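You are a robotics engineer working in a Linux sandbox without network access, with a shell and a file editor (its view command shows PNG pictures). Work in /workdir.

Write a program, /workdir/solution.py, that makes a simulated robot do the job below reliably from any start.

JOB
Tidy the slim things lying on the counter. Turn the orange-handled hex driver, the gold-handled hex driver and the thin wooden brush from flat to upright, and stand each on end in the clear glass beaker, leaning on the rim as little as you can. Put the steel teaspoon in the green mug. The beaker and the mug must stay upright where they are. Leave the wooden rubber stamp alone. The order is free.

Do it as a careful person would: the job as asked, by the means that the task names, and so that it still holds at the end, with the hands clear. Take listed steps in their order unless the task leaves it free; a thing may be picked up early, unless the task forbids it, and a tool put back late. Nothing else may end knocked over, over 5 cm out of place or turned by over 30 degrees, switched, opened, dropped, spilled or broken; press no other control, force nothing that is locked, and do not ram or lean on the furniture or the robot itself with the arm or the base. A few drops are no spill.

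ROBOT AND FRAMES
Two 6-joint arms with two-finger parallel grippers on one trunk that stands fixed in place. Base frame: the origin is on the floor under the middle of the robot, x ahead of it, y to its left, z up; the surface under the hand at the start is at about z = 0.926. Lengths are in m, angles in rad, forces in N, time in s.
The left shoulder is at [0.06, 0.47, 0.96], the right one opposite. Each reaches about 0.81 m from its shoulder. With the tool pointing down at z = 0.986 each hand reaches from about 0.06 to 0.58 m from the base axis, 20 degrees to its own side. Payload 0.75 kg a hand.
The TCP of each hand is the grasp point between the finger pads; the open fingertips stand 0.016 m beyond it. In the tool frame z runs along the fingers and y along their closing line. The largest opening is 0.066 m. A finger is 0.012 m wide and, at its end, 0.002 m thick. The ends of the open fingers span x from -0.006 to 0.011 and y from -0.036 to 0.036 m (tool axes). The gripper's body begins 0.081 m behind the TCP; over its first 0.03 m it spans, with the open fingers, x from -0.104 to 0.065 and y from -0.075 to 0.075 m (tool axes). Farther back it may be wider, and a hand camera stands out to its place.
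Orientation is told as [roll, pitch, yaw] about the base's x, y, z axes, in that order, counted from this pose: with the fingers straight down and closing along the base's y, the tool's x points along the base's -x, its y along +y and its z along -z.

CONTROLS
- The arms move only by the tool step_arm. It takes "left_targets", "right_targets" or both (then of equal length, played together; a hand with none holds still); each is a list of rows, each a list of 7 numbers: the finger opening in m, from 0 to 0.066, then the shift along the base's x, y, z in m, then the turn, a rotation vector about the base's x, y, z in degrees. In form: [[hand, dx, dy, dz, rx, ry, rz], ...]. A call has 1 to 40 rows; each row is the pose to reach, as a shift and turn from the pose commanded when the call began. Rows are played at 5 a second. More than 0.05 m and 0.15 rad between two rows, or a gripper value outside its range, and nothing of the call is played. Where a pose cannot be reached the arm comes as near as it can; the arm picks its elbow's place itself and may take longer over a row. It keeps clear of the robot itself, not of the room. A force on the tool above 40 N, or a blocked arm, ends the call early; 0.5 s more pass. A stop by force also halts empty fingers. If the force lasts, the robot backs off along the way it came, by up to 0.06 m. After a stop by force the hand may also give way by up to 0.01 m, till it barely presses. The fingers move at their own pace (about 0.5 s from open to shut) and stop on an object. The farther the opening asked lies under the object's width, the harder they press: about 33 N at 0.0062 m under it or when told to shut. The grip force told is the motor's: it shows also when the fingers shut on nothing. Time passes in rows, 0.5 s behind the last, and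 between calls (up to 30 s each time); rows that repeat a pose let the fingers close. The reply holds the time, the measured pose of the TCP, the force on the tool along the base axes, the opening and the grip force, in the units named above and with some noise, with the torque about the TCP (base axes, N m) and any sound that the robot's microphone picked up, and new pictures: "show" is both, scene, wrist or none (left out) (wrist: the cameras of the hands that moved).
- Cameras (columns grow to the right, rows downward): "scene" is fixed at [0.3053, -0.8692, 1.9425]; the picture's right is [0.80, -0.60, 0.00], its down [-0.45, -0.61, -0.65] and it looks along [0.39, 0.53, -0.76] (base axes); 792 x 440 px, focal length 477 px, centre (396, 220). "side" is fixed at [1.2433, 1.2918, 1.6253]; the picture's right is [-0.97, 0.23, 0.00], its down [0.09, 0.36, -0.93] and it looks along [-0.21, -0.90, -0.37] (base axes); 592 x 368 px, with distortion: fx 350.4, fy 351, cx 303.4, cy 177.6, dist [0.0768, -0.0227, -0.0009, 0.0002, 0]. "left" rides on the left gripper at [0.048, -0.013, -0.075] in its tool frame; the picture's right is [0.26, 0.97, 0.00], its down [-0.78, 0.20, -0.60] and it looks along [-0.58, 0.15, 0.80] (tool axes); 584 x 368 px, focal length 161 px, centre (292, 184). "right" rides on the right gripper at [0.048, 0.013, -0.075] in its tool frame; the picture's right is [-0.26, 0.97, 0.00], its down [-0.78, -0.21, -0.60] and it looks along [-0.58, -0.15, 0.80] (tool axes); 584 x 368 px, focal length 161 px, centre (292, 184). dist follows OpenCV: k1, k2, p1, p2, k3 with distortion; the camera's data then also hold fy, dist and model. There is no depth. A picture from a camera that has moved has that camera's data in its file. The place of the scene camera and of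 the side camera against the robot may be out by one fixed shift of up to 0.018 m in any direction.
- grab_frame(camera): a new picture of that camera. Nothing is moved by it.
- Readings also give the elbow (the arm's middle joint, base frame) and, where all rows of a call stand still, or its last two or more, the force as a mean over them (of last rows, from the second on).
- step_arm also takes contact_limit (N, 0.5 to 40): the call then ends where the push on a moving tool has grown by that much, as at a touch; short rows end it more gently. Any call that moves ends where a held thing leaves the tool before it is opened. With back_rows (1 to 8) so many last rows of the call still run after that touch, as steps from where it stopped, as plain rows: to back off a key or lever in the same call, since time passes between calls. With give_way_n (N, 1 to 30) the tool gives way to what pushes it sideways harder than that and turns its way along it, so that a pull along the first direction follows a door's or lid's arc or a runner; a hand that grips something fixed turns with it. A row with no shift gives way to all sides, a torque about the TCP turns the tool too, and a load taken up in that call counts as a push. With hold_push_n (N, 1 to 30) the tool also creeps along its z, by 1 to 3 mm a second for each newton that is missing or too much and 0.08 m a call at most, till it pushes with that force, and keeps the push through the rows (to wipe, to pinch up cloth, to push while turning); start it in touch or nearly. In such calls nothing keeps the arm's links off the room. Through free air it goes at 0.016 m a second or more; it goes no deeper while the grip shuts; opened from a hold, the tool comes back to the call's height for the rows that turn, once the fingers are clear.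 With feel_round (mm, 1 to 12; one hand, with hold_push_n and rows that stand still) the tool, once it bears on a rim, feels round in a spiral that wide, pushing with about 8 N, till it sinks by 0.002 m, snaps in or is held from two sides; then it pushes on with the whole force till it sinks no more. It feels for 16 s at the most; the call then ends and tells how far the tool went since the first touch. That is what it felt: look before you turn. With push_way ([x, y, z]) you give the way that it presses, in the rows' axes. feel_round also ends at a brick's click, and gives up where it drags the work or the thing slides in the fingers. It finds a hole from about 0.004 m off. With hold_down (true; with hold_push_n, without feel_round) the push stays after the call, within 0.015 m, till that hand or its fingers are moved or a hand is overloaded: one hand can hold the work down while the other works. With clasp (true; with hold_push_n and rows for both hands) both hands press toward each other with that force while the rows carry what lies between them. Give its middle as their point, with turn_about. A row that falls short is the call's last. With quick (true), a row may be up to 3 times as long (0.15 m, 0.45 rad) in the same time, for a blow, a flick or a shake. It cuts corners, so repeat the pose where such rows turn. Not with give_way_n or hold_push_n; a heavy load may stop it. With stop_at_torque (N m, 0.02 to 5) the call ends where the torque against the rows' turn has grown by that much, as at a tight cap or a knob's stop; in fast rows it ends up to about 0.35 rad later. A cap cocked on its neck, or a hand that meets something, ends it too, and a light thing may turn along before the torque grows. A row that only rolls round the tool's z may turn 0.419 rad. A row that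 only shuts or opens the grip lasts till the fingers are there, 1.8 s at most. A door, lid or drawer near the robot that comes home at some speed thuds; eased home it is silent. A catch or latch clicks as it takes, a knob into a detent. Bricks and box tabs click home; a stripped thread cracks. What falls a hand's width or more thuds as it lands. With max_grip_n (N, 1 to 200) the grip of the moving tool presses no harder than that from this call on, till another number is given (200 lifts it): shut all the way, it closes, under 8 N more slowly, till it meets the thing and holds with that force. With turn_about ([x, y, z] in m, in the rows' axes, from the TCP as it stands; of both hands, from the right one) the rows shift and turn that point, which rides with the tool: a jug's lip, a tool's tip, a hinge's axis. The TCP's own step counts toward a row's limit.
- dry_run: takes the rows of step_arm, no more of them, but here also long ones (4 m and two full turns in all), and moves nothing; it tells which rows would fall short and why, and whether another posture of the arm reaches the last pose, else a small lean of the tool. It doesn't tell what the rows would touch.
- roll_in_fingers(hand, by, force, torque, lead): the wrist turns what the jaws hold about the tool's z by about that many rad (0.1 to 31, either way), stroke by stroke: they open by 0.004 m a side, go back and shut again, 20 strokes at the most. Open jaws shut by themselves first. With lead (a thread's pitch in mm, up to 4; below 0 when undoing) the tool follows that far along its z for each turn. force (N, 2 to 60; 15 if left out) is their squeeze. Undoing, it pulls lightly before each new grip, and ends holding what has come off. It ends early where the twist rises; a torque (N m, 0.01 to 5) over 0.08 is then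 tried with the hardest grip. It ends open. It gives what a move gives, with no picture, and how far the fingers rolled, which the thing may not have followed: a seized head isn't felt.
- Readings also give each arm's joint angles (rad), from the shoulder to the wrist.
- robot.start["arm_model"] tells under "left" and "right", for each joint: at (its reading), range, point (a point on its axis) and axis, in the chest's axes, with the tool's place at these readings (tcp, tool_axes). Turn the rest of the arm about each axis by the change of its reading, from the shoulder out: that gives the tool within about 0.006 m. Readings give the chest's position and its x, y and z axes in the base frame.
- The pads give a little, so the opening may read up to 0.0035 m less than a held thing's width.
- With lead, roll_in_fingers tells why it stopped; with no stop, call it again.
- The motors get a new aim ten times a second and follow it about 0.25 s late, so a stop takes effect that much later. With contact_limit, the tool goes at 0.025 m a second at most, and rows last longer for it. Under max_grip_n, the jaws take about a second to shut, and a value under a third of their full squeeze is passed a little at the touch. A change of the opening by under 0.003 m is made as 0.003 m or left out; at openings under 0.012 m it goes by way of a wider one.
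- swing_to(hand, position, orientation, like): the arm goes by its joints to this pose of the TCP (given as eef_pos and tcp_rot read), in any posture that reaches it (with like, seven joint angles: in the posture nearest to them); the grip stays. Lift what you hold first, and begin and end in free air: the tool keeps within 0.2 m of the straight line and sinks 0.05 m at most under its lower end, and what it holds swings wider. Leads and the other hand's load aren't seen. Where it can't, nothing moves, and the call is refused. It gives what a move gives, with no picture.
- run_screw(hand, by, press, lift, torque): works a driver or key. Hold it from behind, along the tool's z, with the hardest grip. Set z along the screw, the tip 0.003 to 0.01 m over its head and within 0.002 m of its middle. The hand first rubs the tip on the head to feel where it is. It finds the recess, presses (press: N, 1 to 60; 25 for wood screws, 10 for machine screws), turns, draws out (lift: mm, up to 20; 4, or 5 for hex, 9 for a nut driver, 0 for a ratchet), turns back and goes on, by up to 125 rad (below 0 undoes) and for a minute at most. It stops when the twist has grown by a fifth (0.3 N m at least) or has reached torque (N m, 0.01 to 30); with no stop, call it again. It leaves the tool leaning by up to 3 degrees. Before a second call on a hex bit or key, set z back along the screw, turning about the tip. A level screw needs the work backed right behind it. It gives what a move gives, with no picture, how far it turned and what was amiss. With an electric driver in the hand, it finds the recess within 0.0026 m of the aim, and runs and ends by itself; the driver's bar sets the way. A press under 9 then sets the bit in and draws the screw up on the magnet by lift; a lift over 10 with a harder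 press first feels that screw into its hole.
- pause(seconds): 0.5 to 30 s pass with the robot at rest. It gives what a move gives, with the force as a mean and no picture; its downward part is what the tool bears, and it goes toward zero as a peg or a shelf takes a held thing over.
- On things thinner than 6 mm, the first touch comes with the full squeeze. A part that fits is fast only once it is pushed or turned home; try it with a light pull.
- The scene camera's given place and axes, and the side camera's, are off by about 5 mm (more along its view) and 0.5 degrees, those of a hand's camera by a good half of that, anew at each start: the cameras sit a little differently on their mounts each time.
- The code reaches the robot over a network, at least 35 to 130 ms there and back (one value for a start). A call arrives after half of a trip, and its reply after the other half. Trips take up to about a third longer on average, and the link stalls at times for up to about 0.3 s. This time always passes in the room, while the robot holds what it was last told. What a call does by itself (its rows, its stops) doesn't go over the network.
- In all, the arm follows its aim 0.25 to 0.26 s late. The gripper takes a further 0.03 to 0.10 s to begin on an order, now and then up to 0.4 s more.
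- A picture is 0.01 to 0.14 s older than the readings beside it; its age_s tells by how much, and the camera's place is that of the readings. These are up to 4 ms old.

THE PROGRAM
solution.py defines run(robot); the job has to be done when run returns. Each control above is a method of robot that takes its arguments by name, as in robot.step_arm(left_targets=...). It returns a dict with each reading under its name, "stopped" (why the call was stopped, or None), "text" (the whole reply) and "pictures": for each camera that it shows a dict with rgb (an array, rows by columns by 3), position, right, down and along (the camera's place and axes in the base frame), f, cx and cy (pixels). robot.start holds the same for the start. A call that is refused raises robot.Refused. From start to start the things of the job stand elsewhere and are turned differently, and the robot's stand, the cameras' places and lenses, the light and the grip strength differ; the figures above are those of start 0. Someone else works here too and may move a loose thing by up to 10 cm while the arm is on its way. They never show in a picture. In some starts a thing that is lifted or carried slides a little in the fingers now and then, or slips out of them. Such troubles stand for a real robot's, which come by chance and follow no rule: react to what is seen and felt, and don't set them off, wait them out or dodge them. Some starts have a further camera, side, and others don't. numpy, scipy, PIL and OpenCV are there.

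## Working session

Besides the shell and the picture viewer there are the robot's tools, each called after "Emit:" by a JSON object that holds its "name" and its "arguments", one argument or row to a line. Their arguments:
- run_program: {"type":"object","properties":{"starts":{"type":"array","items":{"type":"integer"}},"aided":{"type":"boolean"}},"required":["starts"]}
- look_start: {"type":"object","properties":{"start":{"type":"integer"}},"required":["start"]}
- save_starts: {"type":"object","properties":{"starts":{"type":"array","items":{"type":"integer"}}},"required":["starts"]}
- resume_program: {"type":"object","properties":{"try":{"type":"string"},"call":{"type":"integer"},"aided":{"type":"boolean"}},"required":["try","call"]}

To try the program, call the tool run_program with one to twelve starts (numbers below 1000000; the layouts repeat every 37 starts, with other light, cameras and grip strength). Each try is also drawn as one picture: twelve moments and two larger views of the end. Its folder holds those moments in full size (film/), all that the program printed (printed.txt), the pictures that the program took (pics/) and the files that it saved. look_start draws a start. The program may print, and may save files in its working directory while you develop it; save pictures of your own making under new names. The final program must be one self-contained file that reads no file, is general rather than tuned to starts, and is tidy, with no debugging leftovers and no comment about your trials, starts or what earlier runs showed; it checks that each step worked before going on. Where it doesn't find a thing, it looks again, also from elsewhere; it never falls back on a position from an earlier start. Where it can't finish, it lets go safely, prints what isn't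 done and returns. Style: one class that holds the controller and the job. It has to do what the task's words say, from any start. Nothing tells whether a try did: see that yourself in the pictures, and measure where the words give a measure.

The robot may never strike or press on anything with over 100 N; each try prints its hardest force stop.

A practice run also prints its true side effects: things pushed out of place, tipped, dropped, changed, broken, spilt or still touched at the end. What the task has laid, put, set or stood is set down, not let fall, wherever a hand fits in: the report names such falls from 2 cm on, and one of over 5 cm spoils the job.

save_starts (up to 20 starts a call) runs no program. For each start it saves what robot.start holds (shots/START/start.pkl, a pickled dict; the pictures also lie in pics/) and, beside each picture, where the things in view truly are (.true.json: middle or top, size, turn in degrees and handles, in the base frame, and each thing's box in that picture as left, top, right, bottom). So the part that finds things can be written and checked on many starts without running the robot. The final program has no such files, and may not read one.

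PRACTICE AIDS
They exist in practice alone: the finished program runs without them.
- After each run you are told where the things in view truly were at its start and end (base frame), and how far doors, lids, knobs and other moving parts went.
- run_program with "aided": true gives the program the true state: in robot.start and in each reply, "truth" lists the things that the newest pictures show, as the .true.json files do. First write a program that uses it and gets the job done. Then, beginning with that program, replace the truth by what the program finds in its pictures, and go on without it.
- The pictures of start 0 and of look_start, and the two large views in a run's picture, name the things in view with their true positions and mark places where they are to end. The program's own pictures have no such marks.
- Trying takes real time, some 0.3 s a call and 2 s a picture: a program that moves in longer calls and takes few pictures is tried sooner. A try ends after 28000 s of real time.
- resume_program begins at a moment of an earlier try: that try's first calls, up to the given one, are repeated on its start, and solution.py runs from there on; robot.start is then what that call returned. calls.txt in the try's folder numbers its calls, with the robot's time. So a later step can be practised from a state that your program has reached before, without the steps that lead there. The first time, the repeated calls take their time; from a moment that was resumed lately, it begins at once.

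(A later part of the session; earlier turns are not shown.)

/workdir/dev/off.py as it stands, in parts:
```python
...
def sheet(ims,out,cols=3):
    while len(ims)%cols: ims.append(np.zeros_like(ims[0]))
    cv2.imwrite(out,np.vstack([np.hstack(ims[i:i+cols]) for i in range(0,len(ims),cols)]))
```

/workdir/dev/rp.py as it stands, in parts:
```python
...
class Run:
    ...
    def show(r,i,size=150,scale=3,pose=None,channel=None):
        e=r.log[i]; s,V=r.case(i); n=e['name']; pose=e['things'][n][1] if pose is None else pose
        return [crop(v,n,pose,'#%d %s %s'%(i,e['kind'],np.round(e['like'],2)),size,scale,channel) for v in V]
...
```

```bash
cd /workdir; pkill -f t8.py; sed -n 11,60p runs/018_start0/trace.txt | cut -c1-190; ls -la runs/018_start0/log.pkl; df -h /workdir | tail -1
```

```text
53 plan spoon right 2.2 s98 p15 r0  
54 grip left 0.066 0.0659 tipz 268.5
55 grip right 0.026 0.0259 tipz 280.6
57 #25 locate spoon True [0.99 0.95 0.  ] [ 0.5215 -0.3662  0.933 ] [-0.714  0.7    0.   ]
59 glide right [ 0.443 -0.29   0.962] err [-0.6 -0.1 -0.9] [-0.1  0.3  0.2] tipz 19.7 F [11.7, 6.8, -3.3]
60 #27 locate spoon True [0.95 0.79 0.  ] [ 0.5215 -0.3666  0.933 ] [-0.72   0.694  0.   ]
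61 grip right 0.017 0.0169 tipz 20.9
63 glide right [ 0.446 -0.294  0.947] err [-0.9 -0.4 -1.2] [-0.1  0.3  0.2] tipz 3.9 F [13.8, 6.9, -1.9]
65 glide right [ 0.446 -0.294  0.94 ] err [0.4 1.  2.7] [ 0.1 -0.3  0.2] tipz 1.0 F [0.7, 3.5, 17.5]
66 grip right 0.0 0.0065 tipz 0.7
67 glide right [ 0.443 -0.291  0.987] err [0.2 0.1 0.6] [ 0.3 -0.4  0. ] tipz 46.2 F [2.2, 0.7, -9.6]
71 #30 locate mug True [0.79 0.6  0.  ] [ 0.4586 -0.0681  0.926 ] [-1.  0.  0.]
71 #31 measure spoon True [0.77 0.71 1.  ] tip in thing [ 1.073e+02 -1.000e-01 -5.500e+00] pitch 13.5 yaw 1.5 foot [ 23.2 -69.3  96.5] lean [-1.7  1.1]
73 glide right [ 0.462 -0.078  1.15 ] err [1.2 1.1 0.2] [ 0.1 -0.1 -0.1] tipz 217.5 F [25.4, 9.0, 4.2]
75 #34 locate mug True [0.77 0.6  0.  ] [ 0.4593 -0.0686  0.926 ] [-1.  0.  0.]
75 #35 measure spoon True [0.71 1.2  1.  ] tip in thing [84.9  2.5 -5.8] pitch 12.7 yaw 0.2 foot [  2.    0.4 132.7] lean [0.8 1. ]
77 glide right [ 0.46  -0.079  1.078] err [ 0.8  0.2 -0.8] [ 0.1 -0.3 -0.3] tipz 144.1 F [-14.1, -5.0, -1.5]
79 #38 locate mug True [0.71 0.84 0.  ] [ 0.4599 -0.0685  0.926 ] [-1.  0.  0.]
79 #39 measure spoon False [0.32 0.18 1.  ] tip in thing [84.9  2.5 -5.8] pitch 12.7 yaw 0.2 foot [  1.3   0.2 132.7] lean [0.8 1. ]
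79 PRINT spoon: it is not to be seen in the fingers
80 glide right [ 0.462 -0.078  1.15 ] err [-0.1  0.1 -3.8] [-0.4 -0.2 -0. ] tipz 213.4 F [-7.0, -4.2, -2.2]
85 glide right [ 0.488 -0.295  0.953] err [-0.2  0.9 -1. ] [0.1 0.  0.1] tipz 9.9 F [0.3, -0.7, 5.4]
87 glide right [ 0.487 -0.294  0.943] err [ 0.8 -1.3 -0.7] [-0.1 -0.1  0. ] tipz 0.4 F [9.6, 0.1, 12.1]
88 grip right 0.0185 0.0187 tipz 0.9
89 glide right [ 0.495 -0.302  0.991] err [0.6 1.4 0.5] [ 0.3 -0.2  0.1] tipz 49.7 F [-19.3, -5.3, -6.1]
90 #42 locate spoon True [0.89 0.95 1.  ] [ 0.4142 -0.2214  0.933 ] [ 0.708 -0.706  0.   ]
90 plan spoon right 2.1 s98 p15 r0  
91 grip left 0.066 0.0659 tipz 271.6
92 grip right 0.026 0.0256 tipz 50.2
94 #44 locate spoon True [0.82 0.87 0.  ] [ 0.4143 -0.221   0.933 ] [ 0.706 -0.708  0.   ]
96 glide right [ 0.491 -0.298  0.962] err [-0.7  1.9  0.3] [ 0.1 -0.1  0.1] tipz 20.9 F [-17.0, -6.0, -3.5]
97 #46 locate spoon True [0.77 0.87 0.  ] [ 0.4144 -0.2213  0.933 ] [ 0.708 -0.707  0.   ]
98 grip right 0.017 0.0166 tipz 20.8
100 glide right [ 0.489 -0.296  0.947] err [-0.3  0.4 -1.1] [-0.  -0.  -0.1] tipz 4.0 F [-18.6, -4.9, -3.2]
102 glide right [ 0.488 -0.295  0.94 ] err [0.5 0.3 2.8] [ 0.2 -0.3 -0. ] tipz 1.1 F [-17.7, -5.8, 2.1]
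103 grip right 0.0 0.0068 tipz 1.4
104 glide right [ 0.492 -0.299  0.987] err [ 1.2 -0.2  1.7] [ 0.  -0.3  0.1] tipz 47.3 F [0.8, 0.4, -7.8]
108 #49 locate mug True [0.82 0.61 0.  ] [ 0.4602 -0.0669  0.926 ] [-1.  0.  0.]
108 #50 measure spoon True [0.49 0.93 0.  ] tip in thing [97.2  0.1 -5.5] pitch 13.1 yaw -0.1 foot [ 18.3 -71.4 107.1] lean [-0.2  1.8]
110 glide right [ 0.463 -0.077  1.14 ] err [ 0.1 -0.1 -2.2] [-0.3  0.4 -0.2] tipz 204.9 F [4.2, 1.1, 5.1]
112 #53 locate mug True [0.82 0.62 0.  ] [ 0.4605 -0.0661  0.926 ] [-1.  0.  0.]
112 #54 measure spoon True [0.62 1.01 1.  ] tip in thing [96.4 -0.2 -5.7] pitch 13.2 yaw 1.2 foot [  0.9  -0.9 108.5] lean [-0.8 -0.1]
114 glide right [ 0.463 -0.076  1.089] err [ 0.3 -0.4 -1.5] [-0.   0.2 -0.1] tipz 154.9 F [-18.1, -6.4, -2.6]
116 #57 locate mug True [0.86 0.7  0.  ] [ 0.4603 -0.0664  0.926 ] [-1.  0.  0.]
116 #58 measure spoon False [0.39 0.33 1.  ] tip in thing [96.4 -0.2 -5.7] pitch 13.2 yaw 1.2 foot [  1.1  -0.6 108.5] lean [-0.8 -0.1]
116 PRINT spoon: it is not to be seen in the fingers
117 glide right [ 0.463 -0.077  1.14 ] err [ 0.8  0.1 -1.6] [-0.3  0.  -0.1] tipz 205.5 F [3.3, 2.2, -7.2]
122 glide right [ 0.489 -0.296  0.953] err [-1.2  0.2 -1.1] [ 0.1  0.  -0.1] tipz 10.0 F [22.1, 5.8, 0.9]
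124 glide right [ 0.487 -0.294  0.943] err [ 0.1 -0.6  0.3] [0.1 0.  0.5] tipz 1.6 F [1.4, 0.0, -8.9]
125 grip right 0.0188 0.0187 tipz 3.1
-rw-r--r-- 1 agent agent 260108793 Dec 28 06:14 runs/018_start0/log.pkl
/dev/vda        252G  2.9G   79G   4% /
```

```bash
cd /workdir; ls -l --time-style=full-iso runs/017_start6/solution.py runs/017_start6/film.png runs/018_start*/solution.py runs/018_start*/log.pkl runs/018_start*/film.png dev/t8.out| awk '{print $7,$9}'; cd dev; OMP_NUM_THREADS=1 python rp.py 018_start0 150 31 35 39 50 54 58
```

```text
03:06:02.595346723 dev/t8.out
00:00:00.000000000 runs/017_start6/film.png
02:57:25.839369930 runs/017_start6/solution.py
00:00:00.000000000 runs/018_start0/film.png
06:14:14.006839638 runs/018_start0/log.pkl
03:05:56.912261311 runs/018_start0/solution.py
00:00:00.000000000 runs/018_start6/film.png
03:48:56.611231126 runs/018_start6/log.pkl
03:05:58.452297909 runs/018_start6/solution.py
```

View /workdir/dev/a.png

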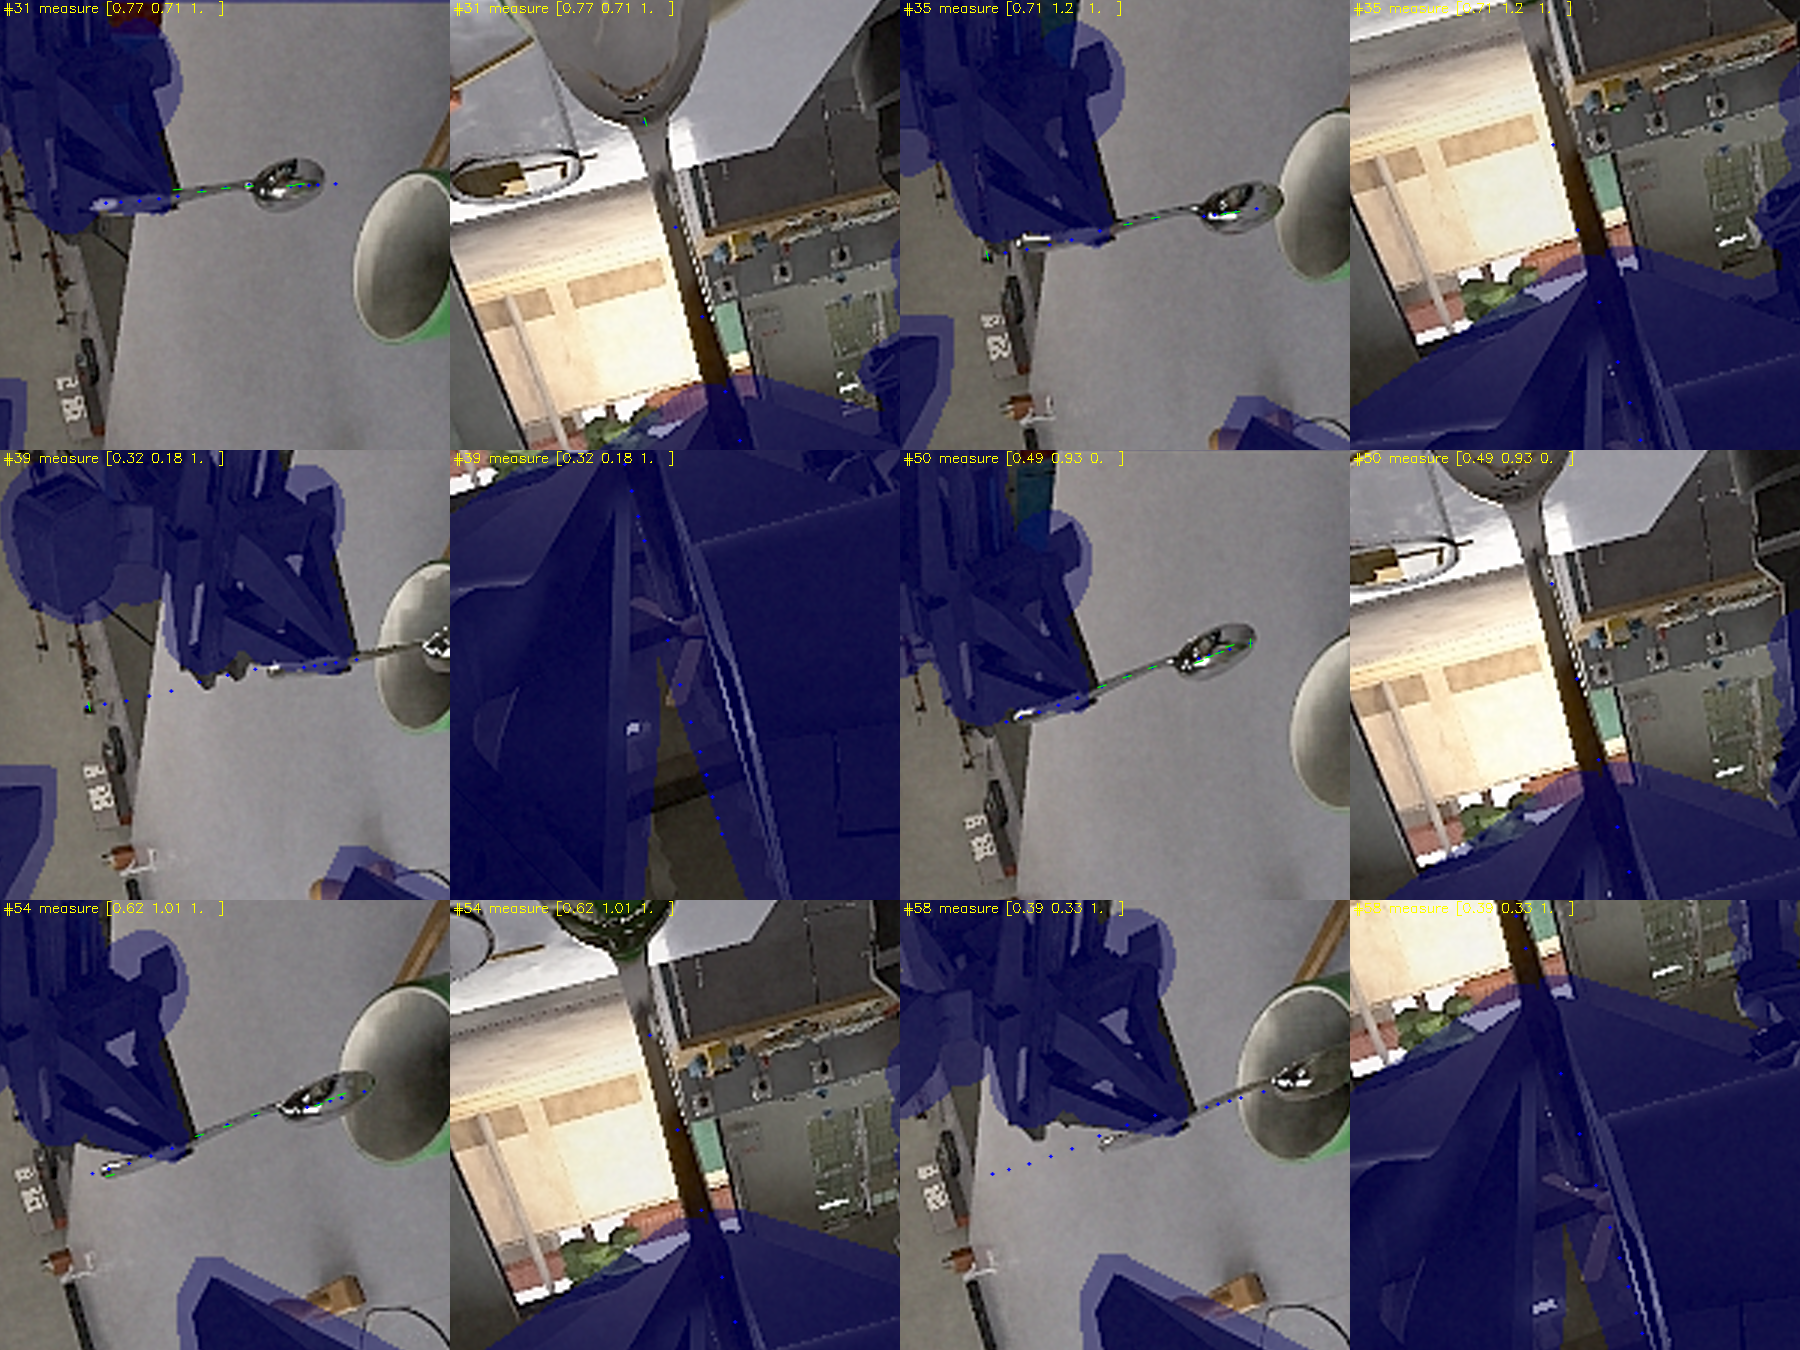

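```bash
cd /workdir; awk '$1>=360 && $1<=700' runs/018_start0/trace.txt | grep -v "grip \|locate \(gold\|orange\|brush\)" | sed 's/\] \[ *-\?[01]\. *-\?0\. *0\. *\]$/]/; s/ tipz.*//; s/  */ /g; s/tip in thing //' | cut -c1-150
```

```text
360 glide right [ 0.467 -0.281 0.996] err [ 1.1 -1.3 0.1] [-0.2 -0.2 0.1]
361 #179 locate spoon True [0.63 0.66 0. ] [ 0.3962 -0.2033 0.933 ] [ 0.676 -0.737 0. ]
361 plan orange driver left 1.8 s122 p7 r15 
368 glide left [0.516 0.16 0.964] err [-0.4 0.3 -1.5] [0.3 0. 0. ]
372 glide left [0.52 0.157 0.948] err [-0.2 -0.6 -2.1] [ 0. 0.3 -0.1]
374 glide left [0.521 0.157 0.942] err [0.6 0.6 1.6] [ 0. -0.3 0.1]
376 glide left [0.516 0.16 0.989] err [-1.2 0.4 -1.4] [ 0.2 -0.1 -0.1]
381 #186 locate beaker True [0.75 0.62 0. ] [0.5244 0.0714 0.926 ]
381 #187 measure orange driver True [1. 1.26 0. ] [118.3 0.3 -4. ] pitch 7.1 yaw 0.1 foot [-52.6 -16. 108.2] lean [ 0.7 -0.1]
383 glide left [0.528 0.067 1.159] err [1.7 0.9 0.3] [-0.1 0.1 0.1]
385 #190 locate beaker True [0.71 0.63 0. ] [0.5242 0.0715 0.926 ]
385 #191 measure orange driver True [0.97 1.13 0. ] [ 1.194e+02 -1.000e-01 -4.200e+00] pitch 7.3 yaw 0.2 foot [ 18.3 -2.2 109.1] lean [-0.2 0.2]
387 glide left [0.528 0.067 1.105] err [ 0.2 -0.7 -3.8] [ 0.3 0.5 -0.3]
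389 #194 locate beaker True [0.71 0.83 0. ] [0.5242 0.0714 0.926 ]
389 #195 measure orange driver True [0.89 1.05 0. ] [ 1.188e+02 -1.000e-01 -4.900e+00] pitch 7.2 yaw 0.4 foot [14.2 -3.8 50.7] lean [ 0.6 -0.1]
391 glide left [0.529 0.067 1.063] err [-0.2 -1.4 -1. ] [ 0.1 -0. -0.4]
393 #198 locate beaker False [0.43 1.54 0. ] [0.5242 0.0714 0.926 ]
393 PRINT orange driver: the beaker is not where it was
394 glide left [0.528 0.067 1.159] err [-0.4 0.6 -3.8] [-0.2 0.6 0. ]
403 glide left [0.457 0.286 0.955] err [ 0.1 -0.5 -0.6] [ 0.1 -0.2 -0. ]
405 glide left [0.459 0.283 0.945] err [ 1.4 -0.2 1. ] [-0.1 -0.4 0.1]
407 glide left [0.453 0.296 0.994] err [-0.6 -0.1 -0.3] [ 0.1 -0.1 -0.2]
411 #203 locate beaker True [0.83 0.5 0. ] [0.524 0.0686 0.926 ]
414 #205 locate beaker True [0.83 0.5 0. ] [0.524 0.0686 0.926 ]
414 plan orange driver left 0.3 s122 p22 r0 
420 glide left [0.451 0.278 0.961] err [ 0. -0.4 0.6] [ 0.1 -0.1 -0. ]
424 glide left [0.457 0.278 0.946] err [ 0.9 -0.3 -0.4] [-0.1 -0.2 -0.2]
426 glide left [0.459 0.278 0.94 ] err [ 0.3 -1.4 1.7] [-0.3 -0.3 -0.1]
428 glide left [0.451 0.278 0.986] err [-2.2 0.1 -0.6] [-0.1 0.1 0.1]
432 #212 locate beaker True [0.79 1.14 0. ] [0.5235 0.0679 0.926 ]
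432 #213 measure orange driver True [0.93 1.11 0. ] [121.2 -0.6 -6.2] pitch 21.9 yaw -0.0 foot [ -7.3 64.1 105.7] lean [-0.1 -0.6]
434 glide left [0.536 0.072 1.166] err [ 0.2 -0.2 -1.9] [ 0.1 0.6 -0.1]
436 #216 locate beaker True [0.85 0.94 0. ] [0.5236 0.068 0.926 ]
436 #217 measure orange driver True [0.96 1.28 0. ] [120.9 -1.2 -6.7] pitch 22.4 yaw 0.7 foot [ 14.4 -4.1 108.3] lean [1.1 0.6]
438 glide left [0.536 0.072 1.11 ] err [-0.4 -0.3 -2.5] [0.4 0.3 0.1]
440 #220 locate beaker True [0.64 1.24 0. ] [0.5237 0.068 0.926 ]
440 #221 measure orange driver True [0.91 1.15 0. ] [120.9 -1.3 -7.2] pitch 22.7 yaw 1.3 foot [14.1 -3.1 51.4] lean [0.7 0.2]
442 glide left [0.536 0.071 1.069] err [ 0.3 0.6 -5.3] [ 0.4 -0.1 0.2]
444 #224 locate beaker True [0.56 1.79 0. ] [0.5236 0.0679 0.926 ]
444 #225 measure orange driver True [0.78 1.11 0. ] [121.2 -1.4 -8. ] pitch 22.4 yaw 1.3 foot [16.2 -0.1 7.5] lean [ 0. -0.7]
446 glide left [0.536 0.07 1.069] err [-0.1 0.2 1.5] [-0.2 0.2 -0.1]
448 #228 locate beaker True [0.63 1.59 0. ] [0.5235 0.068 0.926 ]
448 #229 measure orange driver True [0.75 1.14 0. ] [122.3 -1.1 -8. ] pitch 22.0 yaw 0.9 foot [16.1 -2.4 13.5] lean [-0.1 -0.3]
450 glide left [0.536 0.07 1.06 ] err [-0.4 1. 1.5] [0.1 0.1 0.3]
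452 #232 locate beaker True [0.55 1.79 0. ] [0.5236 0.068 0.926 ]
452 #233 measure orange driver True [0.78 1.11 0. ] [121.9 -0.8 -8.2] pitch 22.8 yaw 1.4 foot [15. -3.8 4.8] lean [0.2 0.8]
454 glide left [0.517 0.114 1.081] err [-0.5 -1.2 -2.1] [ 0.2 -0.3 -0.3]
456 #236 inspect orange driver True [0.77 1.49 0. ] foot [15.9 -1.8 4.7] lean [0.3 0.2]
456 plan gold driver left 0.6 s122 p30 r-7 
463 glide left [0.494 0.347 0.96 ] err [ 0.1 -0.9 1.3] [-0.3 -0. -0.1]
467 glide left [0.502 0.349 0.946] err [-0.3 0.2 0.1] [ 0.2 -0. 0.2]
469 glide left [0.504 0.349 0.94 ] err [-0.2 -1.5 1.6] [-0.2 -0.2 -0.2]
471 glide left [0.494 0.347 0.985] err [-0.3 -0.3 -0.8] [-0.2 0.2 0.1]
475 #243 locate beaker True [0.8 1.39 0. ] [0.5238 0.0686 0.926 ]
475 #244 measure gold driver True [0.97 1.11 0. ] [118.3 -0.6 -5.5] pitch 32.1 yaw 0.3 foot [-30.5 75.1 108.8] lean [-0.7 2.4]
477 glide left [0.514 0.09 1.166] err [-0.1 0.4 0.7] [0.4 0.5 0.2]
479 #247 locate beaker True [0.74 0.88 0. ] [0.5236 0.0682 0.926 ]
479 #248 measure gold driver True [1. 1.21 0. ] [118.3 -1.7 -5.4] pitch 32.0 yaw 0.6 foot [ -7. 17.3 110.7] lean [ 0.9 -0.4]
481 glide left [0.513 0.09 1.11 ] err [-1.4 -0.4 -0.9] [ 0.1 0.2 -0.2]
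483 #251 locate beaker True [0.81 1.48 0. ] [0.524 0.0679 0.926 ]
483 #252 measure gold driver True [0.91 1.19 0. ] [119.5 -1.7 -5.4] pitch 29.7 yaw 0.5 foot [-10.2 20. 52.2] lean [ 1. -2.3]
485 glide left [0.513 0.09 1.111] err [-0.4 -0.1 -0. ] [-0.1 0. 0.1]
487 #255 locate beaker True [0.73 1.38 0. ] [0.5239 0.0679 0.926 ]
487 #256 measure gold driver True [1. 1.21 0. ] [118.9 -1.8 -6.4] pitch 32.2 yaw 0.8 foot [-5.2 10.9 54.5] lean [-0.7 2.5]
489 glide left [0.513 0.088 1.11 ] err [-0.3 -0.6 2.5] [ 0.1 -0.2 -0.2]
491 #259 locate beaker True [0.8 1.38 0. ] [0.524 0.0678 0.926 ]
491 #260 measure gold driver True [0.97 1.2 0. ] [120.8 -1.7 -6.2] pitch 31.3 yaw 1.1 foot [-7.6 16.4 54.6] lean [ 0.5 -0.8]
493 glide left [0.513 0.089 1.071] err [ 1.2 -0.4 -2.6] [-0.1 0.2 0.2]
495 #263 locate beaker True [0.7 1.54 0. ] [0.524 0.0678 0.926 ]
495 #264 measure gold driver True [0.83 0.96 0. ] [120.8 -2.2 -7.5] pitch 32.6 yaw 1.0 foot [-4.2 13.5 10.4] lean [-0.4 1.3]
497 glide left [0.513 0.087 1.061] err [ 0.8 -0.3 0.7] [ 0.2 -0.3 -0. ]
499 #267 locate beaker True [0.67 1.55 0. ] [0.5237 0.0678 0.926 ]
499 #268 measure gold driver True [0.85 0.95 0. ] [118.8 -1.2 -7.3] pitch 33.5 yaw 1.2 foot [-5. 12.8 5.5] lean [-0.4 0.8]
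501 glide left [0.498 0.125 1.089] err [-0.5 0.2 -1.1] [ 0.1 -0.2 -0.4]
503 #271 inspect orange driver True [0.74 1.09 0. ] foot [16. -1.1 4.7] lean [-0.1 -0.3]
503 #272 inspect gold driver True [0.87 1.52 0. ] foot [-4.6 14.9 4.9] lean [0.3 0.3]
503 plan brush right 3.1 s108 p15 r0 
510 glide right [ 0.439 -0.181 0.962] err [ 0.4 0.2 -1.7] [-0.1 0. -0. ]
514 glide right [ 0.442 -0.18 0.947] err [-0. -0.4 -0.8] [-0.1 0.1 0. ]
516 glide right [ 0.443 -0.18 0.94 ] err [ 0.5 -0.2 2.7] [ 0.1 -0.3 -0.1]
518 glide right [ 0.439 -0.181 0.987] err [0.1 0.6 0.3] [ 0.5 -0.4 0. ]
523 #279 locate beaker True [0.75 0.99 0. ] [0.5258 0.066 0.926 ]
523 #280 measure brush True [1. 1.36 0. ] [108.2 0.7 -5. ] pitch 15.3 yaw -0.6 foot [-78.1 -36.3 105. ] lean [-0.2 -0.8]
525 glide right [0.506 0.05 1.152] err [ 0.6 -0.2 0.4] [ 0. 0.1 -0.2]
527 #283 locate beaker True [0.81 0.55 0. ] [0.5261 0.0662 0.926 ]
527 #284 measure brush True [1. 1.36 0. ] [108.9 0.4 -4.2] pitch 14.8 yaw -0.2 foot [-10.1 -13.8 109.8] lean [0.5 0.5]
530 glide right [0.505 0.049 1.096] err [-0.8 0.6 -4.3] [-0.2 0.4 0.2]
532 #287 locate beaker True [0.8 1.3 0. ] [0.5258 0.0662 0.926 ]
532 #288 measure brush True [1. 1.09 0. ] [110.4 0.3 -4. ] pitch 14.6 yaw -0.4 foot [-11.8 -12.6 48.1] lean [0.7 0.1]
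534 glide right [0.505 0.049 1.057] err [-1.3 0.9 -2.6] [ 0. 0.2 -0.1]
536 #291 locate beaker True [0.61 1.27 0. ] [0.5259 0.0664 0.926 ]
536 #292 measure brush True [0.97 0.98 0. ] [111.3 0.7 -3.4] pitch 14.8 yaw -0.3 foot [-10.8 -12.5 9.4] lean [-0. 0.]
538 glide right [0.504 0.049 1.048] err [0.6 0.3 4.5] [ 0.4 -0.6 0.3]
540 #295 locate beaker True [0.8 1.27 0. ] [0.5259 0.0665 0.926 ]
540 #296 measure brush True [0.98 0.98 0. ] [111.1 0.5 -3.8] pitch 13.8 yaw -0.8 foot [-11. -11.7 7.9] lean [ 0.5 -0.5]
542 glide right [0.504 0.049 1.047] err [-1.6 0.7 5.4] [ 0.7 -0.3 0. ]
544 #299 locate beaker True [0.8 1.27 0. ] [0.5258 0.0666 0.926 ]
544 #300 measure brush True [0.99 0.98 0. ] [111.4 1.6 -3.3] pitch 13.5 yaw -0.7 foot [-10.9 -12.2 8.3] lean [ 0. -0.5]
546 glide right [0.503 0.05 1.047] err [-0.1 -0.5 4.8] [ 0.4 -0.4 -0.1]
548 #303 locate beaker True [0.71 1.27 0. ] [0.5259 0.0666 0.926 ]
548 #304 measure brush True [0.97 0.99 0. ] [110.7 0.7 -3.4] pitch 12.8 yaw -1.2 foot [-11.4 -11.6 8.7] lean [ 0.3 -0.5]
550 glide right [0.504 0.05 1.046] err [-0.5 0.9 4.6] [ 0.1 -0.5 0.3]
552 #307 locate beaker True [0.63 1.24 0. ] [0.5259 0.0661 0.926 ]
552 #308 measure brush True [0.97 0.99 0. ] [109.5 1.3 -3.7] pitch 12.3 yaw -1.5 foot [-10.9 -11.9 9. ] lean [ 0.1 -0.2]
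554 glide right [0.504 0.05 1.045] err [-0.1 -0.3 6.1] [ 0.7 -0.4 0. ]
556 #311 locate beaker True [0.54 1.27 0. ] [0.5261 0.0661 0.926 ]
556 #312 measure brush True [0.99 0.99 0. ] [110. 1.4 -3.6] pitch 11.5 yaw -2.0 foot [-11.2 -11.7 8.8] lean [ 0.5 -0.8]
558 glide right [0.504 0.05 1.045] err [-0.7 0.8 5.8] [ 0.6 -0.4 0.1]
560 #315 locate beaker False [0.43 1.24 0. ] [0.5261 0.0661 0.926 ]
560 PRINT brush: the beaker is not where it was
561 glide right [0.506 0.05 1.152] err [-1.1 2. -1.9] [ 0.1 -0.1 0.2]
578 glide right [ 0.532 -0.279 0.954] err [-0.4 -0.5 -2.3] [ 0. -0.3 0.1]
580 glide right [ 0.532 -0.277 0.944] err [0.9 0.2 1.1] [ 0.2 -0.3 -0. ]
582 glide right [ 0.533 -0.287 0.994] err [0.5 0.6 0.6] [-0.1 -0.4 -0.1]
586 #320 locate beaker True [0.91 0.85 0. ] [0.5236 0.0677 0.926 ]
588 #322 locate beaker True [0.86 1.45 0. ] [0.5243 0.0677 0.926 ]
588 plan brush right 1.4 s123 p22 r0 
595 glide right [ 0.533 -0.294 0.961] err [-0.4 1.3 -1.6] [ 0.2 -0. 0.2]
599 glide right [ 0.533 -0.289 0.946] err [-0.3 1.4 0.5] [-0.2 -0.2 0.3]
601 glide right [ 0.533 -0.288 0.94 ] err [ 0.7 -0.4 3.1] [ 0.4 -0.2 -0.3]
603 glide right [ 0.533 -0.295 0.986] err [ 0.7 -0.4 -0.4] [-0. -0.4 0.1]
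607 #329 locate beaker True [0.76 0.87 0. ] [0.5239 0.0677 0.926 ]
607 #330 measure brush True [1. 1.18 0. ] [ 1.214e+02 1.000e-01 -4.900e+00] pitch 21.8 yaw -0.6 foot [-73. -46.9 106.4] lean [ 0.8 -0.4]
609 glide right [0.505 0.05 1.167] err [0.9 0.5 0.6] [-0. 0.1 0.1]
611 #333 locate beaker True [0.78 0.42 0. ] [0.524 0.0673 0.926 ]
611 #334 measure brush True [1. 1.19 0. ] [122.4 0.4 -5.1] pitch 21.8 yaw -0.7 foot [ -9.6 -12.6 109.5] lean [ 0.1 -0. ]
615 glide right [0.505 0.05 1.112] err [-0.7 0.6 0.2] [ 0.2 -0.5 0.1]
617 #337 locate beaker True [0.81 0.97 0. ] [0.5245 0.0675 0.926 ]
617 #338 measure brush True [1. 1.06 0. ] [122.5 0.7 -4.6] pitch 21.8 yaw -0.7 foot [ -9.5 -12. 54.2] lean [-0.5 -0.2]
619 glide right [0.505 0.05 1.071] err [ 0.7 -0.6 -3.8] [-0.1 0.3 0. ]
621 #341 locate beaker True [0.73 1.27 0. ] [0.5244 0.0671 0.926 ]
621 #342 measure brush True [0.97 0.94 0. ] [122.2 0.4 -4.3] pitch 21.3 yaw -1.6 foot [-11.8 -12.1 9.5] lean [ 1.2 -0.3]
623 glide right [0.505 0.049 1.06 ] err [-0.8 0.8 6.6] [ 0.7 -0.5 0.1]
625 #345 locate beaker True [0.77 1.25 0. ] [0.5246 0.0672 0.926 ]
625 #346 measure brush True [0.99 0.93 0. ] [123.2 0.9 -4.2] pitch 21.3 yaw -1.6 foot [ -9.7 -11.1 8.8] lean [-0.4 -0.7]
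627 glide right [0.505 0.05 1.061] err [-0.5 0.5 4.6] [ 0.4 -0.4 0.1]
629 #349 locate beaker True [0.79 1.22 0. ] [0.5246 0.0671 0.926 ]
629 #350 measure brush True [0.99 0.94 0. ] [121.8 1.1 -4.6] pitch 21.8 yaw -1.8 foot [ -9.3 -11.1 9.1] lean [-0.7 -0.8]
631 glide right [0.505 0.05 1.06 ] err [ 0. -0.5 5.8] [ 0.2 -0.3 0.2]
633 #353 locate beaker True [0.77 1.25 0. ] [0.5248 0.0669 0.926 ]
633 #354 measure brush True [0.99 0.94 0. ] [122. 0.5 -4.4] pitch 21.5 yaw -2.3 foot [-10.6 -11.5 8.7] lean [ 0.1 -0.5]
635 glide right [0.505 0.049 1.06 ] err [-1.4 1.7 5.5] [ 0.3 -0.5 0.5]
637 #357 locate beaker True [0.81 1.22 0. ] [0.5245 0.0671 0.926 ]
637 #358 measure brush True [0.96 0.94 0. ] [121.2 0.4 -4.3] pitch 21.4 yaw -1.9 foot [-10.1 -11.6 9.5] lean [-0.5 0.1]
639 glide right [0.505 0.049 1.059] err [ 0.3 -0.2 7.5] [ 1. -0.5 0. ]
641 #361 locate beaker True [0.76 1.27 0. ] [0.5247 0.0669 0.926 ]
641 #362 measure brush True [0.97 0.94 0. ] [122.9 0.5 -4.8] pitch 21.0 yaw -1.9 foot [ -9.8 -11.3 9. ] lean [-0.2 -0.8]
643 glide right [0.505 0.05 1.061] err [-0.6 0.2 5. ] [ 0.4 -0.2 0. ]
645 #365 locate beaker True [0.76 1.25 0. ] [0.5246 0.0671 0.926 ]
645 #366 measure brush True [0.98 0.94 0. ] [122.1 0.4 -3.8] pitch 20.3 yaw -1.9 foot [-10.7 -12.3 8.9] lean [ 0.4 -0. ]
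647 glide right [0.505 0.049 1.06 ] err [-0.1 0.2 4.5] [ 0.6 -0.4 0.2]
649 #369 locate beaker True [0.74 1.25 0. ] [0.5247 0.0667 0.926 ]
649 #370 measure brush True [0.99 0.98 0. ] [120.8 0.8 -4.2] pitch 19.8 yaw -1.9 foot [-10.3 -11.9 8.8] lean [-0. -0.4]
651 glide right [0.505 0.049 1.058] err [-1. -0.1 7.1] [ 0.4 -0.5 -0. ]
653 #373 locate beaker True [0.75 1.27 0. ] [0.5244 0.0666 0.926 ]
653 #374 measure brush True [0.97 0.94 0. ] [121.9 1.1 -4.3] pitch 19.8 yaw -2.3 foot [ -9.9 -11.7 9.2] lean [-0.3 -0.8]
655 glide right [0.504 0.05 1.06 ] err [-0.4 0.1 5.7] [ 0.4 -0.4 0.1]
657 #377 locate beaker True [0.8 1.25 0. ] [0.5246 0.0665 0.926 ]
657 #378 measure brush True [0.98 0.94 0. ] [121.7 0.6 -4.5] pitch 19.6 yaw -2.4 foot [-10.7 -11.8 9. ] lean [-0.2 -0.3]
659 glide right [0.505 0.049 1.059] err [-0.5 1. 6.1] [ 0.6 -0.4 0.4]
661 #381 locate beaker True [0.78 1.25 0. ] [0.5246 0.0666 0.926 ]
661 #382 measure brush True [0.96 0.94 0. ] [122.1 1.1 -4.5] pitch 19.4 yaw -2.2 foot [ -9.6 -11.5 8.9] lean [-0.3 -0.4]
663 glide right [0.505 0.05 1.06 ] err [-1. 0.6 5.9] [ 0.6 -0.6 0. ]
665 #385 locate beaker True [0.76 1.25 0. ] [0.5248 0.0665 0.926 ]
665 #386 measure brush True [0.95 0.94 0. ] [122.2 1.6 -4.4] pitch 19.1 yaw -2.3 foot [-10.3 -11.5 9. ] lean [-0.3 -0.5]
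667 glide right [0.504 0.05 1.06 ] err [-0.4 0.9 6.1] [ 0.3 -0.6 0.5]
669 #389 locate beaker True [0.74 1.25 0. ] [0.5247 0.0665 0.926 ]
669 #390 measure brush True [0.94 0.94 0. ] [122.5 1.1 -4.7] pitch 19.0 yaw -2.5 foot [ -9.9 -11. 9. ] lean [-0.5 -0.4]
671 glide right [0.505 0.05 1.06 ] err [-0.2 -0.4 5.1] [ 0.5 -0.1 -0.1]
673 #393 locate beaker True [0.74 1.27 0. ] [0.5246 0.0666 0.926 ]
673 #394 measure brush True [0.95 0.94 0. ] [121.7 0.7 -4.5] pitch 19.1 yaw -2.8 foot [-10. -11.6 8.9] lean [-0.1 -0.8]
673 PRINT brush: it does not come to stand
674 glide right [0.505 0.05 1.167] err [-0.5 0.6 -0.9] [0. 0.4 0.1]
692 glide right [ 0.511 -0.17 0.952] err [ 0.7 0.3 -2.9] [ 0.1 -0. -0.1]
694 glide right [ 0.512 -0.167 0.942] err [0.5 0.1 0.4] [-0.1 -0.2 -0. ]
696 glide right [ 0.506 -0.182 0.99 ] err [0.8 0.2 0.9] [ 0.2 -0.2 0.1]
697 plan brush right 1.4 s123 p22 r0 
```

```bash
cd /workdir; f() { sed 's/\] \[ *-\?[01]\. *-\?0\. *0\. *\]$/]/; s/ tipz.*//; s/  */ /g; s/tip in thing //' | cut -c1-150; }; awk '$1>=897 && $1<=1010' runs/018_start0/trace.txt | grep  "PRINT\|beaker\|inspect\|plan\|measure" | f | awk 'NR<9 || /inspect|PRINT|plan/ || NR>26'; echo; grep "PRINT\|inspect\|plan\|False" runs/018_start6/trace.txt | f; awk '$1>=56 && $1<=90' runs/018_start6/trace.txt | f
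```

```text
897 #543 locate beaker True [0.67 1.23 0. ] [0.5211 0.0595 0.926 ]
897 #544 measure brush True [1. 1.02 0. ] [120.4 1.3 -4.4] pitch 14.8 yaw -2.0 foot [-10.7 -12.4 8.3] lean [0.2 0.3]
897 PRINT brush: it does not come to stand
921 plan brush right 1.2 s123 p22 r0 
939 #554 locate beaker True [0.75 0.84 0. ] [0.5182 0.0569 0.926 ]
939 #555 measure brush True [1. 1.17 0. ] [120.7 -0. -3.9] pitch 25.8 yaw -0.5 foot [-62.6 -41.5 107.5] lean [-3. -1.8]
943 #558 locate beaker True [0.73 0.42 0. ] [0.5183 0.0575 0.926 ]
943 #559 measure brush True [1. 1.16 0. ] [120. 0.2 -3.6] pitch 25.2 yaw -1.0 foot [-11.3 -13.7 110. ] lean [ 0.9 -0.1]
985 #598 locate beaker True [0.74 1.27 0. ] [0.5195 0.0563 0.926 ]
985 #599 measure brush True [0.96 0.98 0. ] [119.6 1.5 -2.6] pitch 20.3 yaw -2.4 foot [-10.6 -10.8 9.1] lean [-0. -0.4]
989 #602 locate beaker True [0.67 1.25 0. ] [0.5196 0.056 0.926 ]
989 #603 measure brush True [0.95 0.98 0. ] [120.3 1.7 -2.6] pitch 19.9 yaw -2.7 foot [-10.1 -10.2 7.4] lean [-0.3 -0.6]
993 #606 locate beaker True [0.73 1.22 0. ] [0.5195 0.056 0.926 ]
993 #607 measure brush True [0.95 0.98 0. ] [120.2 2.1 -2.5] pitch 19.8 yaw -2.9 foot [-10.5 -10.8 9. ] lean [-0. -0.6]
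997 #610 locate beaker True [0.77 1.22 0. ] [0.5196 0.0558 0.926 ]
997 #611 measure brush True [0.98 0.98 0. ] [122.1 1.5 -2.5] pitch 19.3 yaw -2.8 foot [-10.4 -11.9 6.8] lean [-0.1 -0.2]
1001 #614 locate beaker True [0.76 1.27 0. ] [0.5195 0.0556 0.926 ]
1001 #615 measure brush True [0.99 0.97 0. ] [122.7 1.5 -2.7] pitch 19.6 yaw -1.7 foot [ -9.4 -13.4 5.2] lean [-0.9 0.6]
1005 #618 inspect orange driver True [0.48 0.54 1. ] foot [-23.7 -0.8 5.3] lean [15.4 12.6]
1005 #619 inspect gold driver True [0.78 0.64 0. ] foot [-4. 17.4 4.9] lean [0.4 0. ]
1005 #620 inspect brush True [0.95 1.15 0. ] foot [-10.5 -12.9 5.3] lean [ 0.4 -0. ]
1005 plan spoon right 2.1 s98 p15 r0 

62 plan spoon right 5.4 s70 p-10 r0 shift
85 PRINT spoon: it has been moved
85 plan orange driver left 1.8 s122 p15 r15 
122 #53 locate beaker False [0.44 0.89 0. ] [ 0.551 -0.0059 0.926 ]
122 PRINT orange driver: the beaker is not where it was
145 plan orange driver left 0.7 s122 p15 r0 
160 PRINT orange driver: it has slipped out of the fingers
165 #66 inspect orange driver False [0. 0.48 0. ] [0.4725 0.3093 0.9772] [-0.395 -0.919 0.007]
167 #69 inspect orange driver False [0.02 1.48 0. ] [0.4687 0.3111 0.934 ] [-0.379 -0.925 0. ]
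167 plan orange driver left 0.7 s122 p15 r0 
246 #137 inspect orange driver True [0.59 1.3 0. ] foot [17.5 -5.7 5.9] lean [ 0.3 -0.2]
246 plan gold driver left 2.0 s122 p-0 r7 
293 #164 inspect orange driver True [0.66 1.03 0. ] foot [16.5 -6.3 6. ] lean [1.5 1. ]
293 #165 inspect gold driver True [0.77 1.22 0. ] foot [-2.8 16. 4.7] lean [1. 1.]
295 PRINT Not done: the spoon is lying, not in the mug.
295 PRINT Not done: the brush is lying, not in the beaker.
62 #17 locate mug True [0.93 5.86 0. ] [ 0.6589 -0.0875 0.926 ]
62 #18 locate beaker True [0.85 6.01 0. ] [ 0.5515 -0.0061 0.926 ]
62 #19 locate orange driver True [0.81 6.63 0. ] [0.6363 0.2257 0.934 ] [-0.669 -0.743 0. ]
62 #20 locate gold driver True [0.69 5.01 0. ] [0.5214 0.3944 0.934 ] [ 0.524 -0.851 0. ]
62 #21 locate brush True [0.98 8.16 0. ] [ 0.616 -0.1602 0.9315] [-0.979 -0.204 0. ]
62 #22 locate stamp True [0.98 4.57 0. ] [ 7.509e-01 -2.000e-04 9.260e-01] [ 1. -0.023 0. ]
62 #23 locate spoon True [0.83 5.08 0. ] [ 0.5252 -0.3651 0.933 ] [0.87 0.492 0. ]
62 plan spoon right 5.4 s70 p-10 r0 shift
63 grip left 0.066 0.066
64 grip right 0.026 0.026
66 #25 locate spoon True [0.93 0.92 1. ] [ 0.5261 -0.3639 0.933 ] [0.886 0.463 0. ]
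68 glide right [ 0.586 -0.332 0.964] err [-0.8 -0.4 -2.8] [-0.2 0.2 0. ]
69 #27 locate spoon True [0.86 0.75 1. ] [ 0.5259 -0.3635 0.933 ] [0.882 0.47 0. ]
70 grip right 0.015 0.0152
72 glide right [ 0.588 -0.33 0.948] err [-0.7 -0.4 -1.9] [-0.3 0.3 0.2]
74 glide right [ 0.589 -0.33 0.941] err [-0.1 -0.9 2.4] [ 0.2 -0.3 -0.4]
75 grip right 0.0 0.0048
76 glide right [ 0.586 -0.331 0.989] err [-0.5 -0.2 0.3] [ 0. 0. -0.1]
80 glide right [ 0.47 -0.32 0.954] err [-0.1 -2.1 1. ] [-0.3 -0.1 -0.2]
82 glide right [ 0.471 -0.321 0.944] err [ 0.4 -0.3 -0.1] [-0.1 -0.1 -0.2]
83 grip right 0.0168 0.0164
84 glide right [ 0.464 -0.317 0.993] err [-0. -0.1 0.2] [ 0. 0. -0.1]
85 #30 locate spoon True [0.83 1. 1. ] [ 0.4719 -0.2086 0.933 ] [0.965 0.263 0. ]
85 PRINT spoon: it has been moved
85 plan orange driver left 1.8 s122 p15 r15 
87 grip right 0.066 0.0656
88 grip left 0.026 0.026
90 #32 locate orange driver True [0.93 0.72 0. ] [0.6345 0.2257 0.934 ] [-0.666 -0.746 0. ]
```

```bash
cd /workdir; f() { sed 's/  */ /g; s/tip in thing //' | cut -c1-150; }; awk '$1>=975 && $1<=1004' runs/018_start0/trace.txt | grep "glide\|measure" | f; cd dev; OMP_NUM_THREADS=1 python - <<'E'
from rp import *
r=Run('018_start0'); ims=[]
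for i in (338,346,607,615): ims.append(r.show(i,110,4)[0])
r=Run('018_start6'); a=r.show(30,360,1)[0]; ims.append(cv2.resize(a,(440,440)))
a=r.show(53,220,2); ims+=a
sheet(ims,'a.png',4)
E
```

```text
975 glide right [0.498 0.039 1.058] err [ 0.3 -0.3 5.7] [ 1.1 -0.5 -0.2] tipz 129.1 F [1.0, 1.9, 9.1]
977 #591 measure brush True [0.97 0.98 0. ] [120.4 1.6 -2.7] pitch 21.2 yaw -2.3 foot [-10.2 -10.6 8.7] lean [ 0.2 -1. ]
979 glide right [0.498 0.039 1.058] err [-0.1 1.7 5.4] [ 0.5 -0.7 0.6] tipz 129.0 F [7.2, 13.0, 12.6]
981 #595 measure brush True [0.97 0.98 0. ] [121.4 1.3 -3. ] pitch 20.7 yaw -2.3 foot [-10. -10.6 7.6] lean [-0.3 -0.3]
983 glide right [0.498 0.039 1.059] err [-1. 1.2 4.2] [ 0.5 -0.4 0.1] tipz 128.7 F [1.7, 0.6, 6.9]
985 #599 measure brush True [0.96 0.98 0. ] [119.6 1.5 -2.6] pitch 20.3 yaw -2.4 foot [-10.6 -10.8 9.1] lean [-0. -0.4]
987 glide right [0.498 0.039 1.057] err [-0.7 1.3 4.9] [ 0.6 -0.8 0.1] tipz 127.7 F [6.3, 10.5, 10.4]
989 #603 measure brush True [0.95 0.98 0. ] [120.3 1.7 -2.6] pitch 19.9 yaw -2.7 foot [-10.1 -10.2 7.4] lean [-0.3 -0.6]
991 glide right [0.498 0.039 1.058] err [-0.9 1.2 5.8] [ 0.4 -0.2 0.1] tipz 129.2 F [-2.0, -0.5, 6.0]
993 #607 measure brush True [0.95 0.98 0. ] [120.2 2.1 -2.5] pitch 19.8 yaw -2.9 foot [-10.5 -10.8 9. ] lean [-0. -0.6]
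995 glide right [0.497 0.039 1.058] err [-0. -0. 5.5] [ 0.5 -0.5 0. ] tipz 128.9 F [2.2, 7.4, 9.1]
997 #611 measure brush True [0.98 0.98 0. ] [122.1 1.5 -2.5] pitch 19.3 yaw -2.8 foot [-10.4 -11.9 6.8] lean [-0.1 -0.2]
999 glide right [0.498 0.038 1.06 ] err [-1.1 0.7 2.8] [ 0.2 -0.1 0.2] tipz 128.0 F [0.5, 5.1, 6.3]
1001 #615 measure brush True [0.99 0.97 0. ] [122.7 1.5 -2.7] pitch 19.6 yaw -1.7 foot [ -9.4 -13.4 5.2] lean [-0.9 0.6]
1003 glide right [0.455 0.016 1.079] err [ 0.7 0.6 -1.5] [-0.1 0.3 0.2] tipz 142.8 F [12.0, 17.3, -0.4]
```

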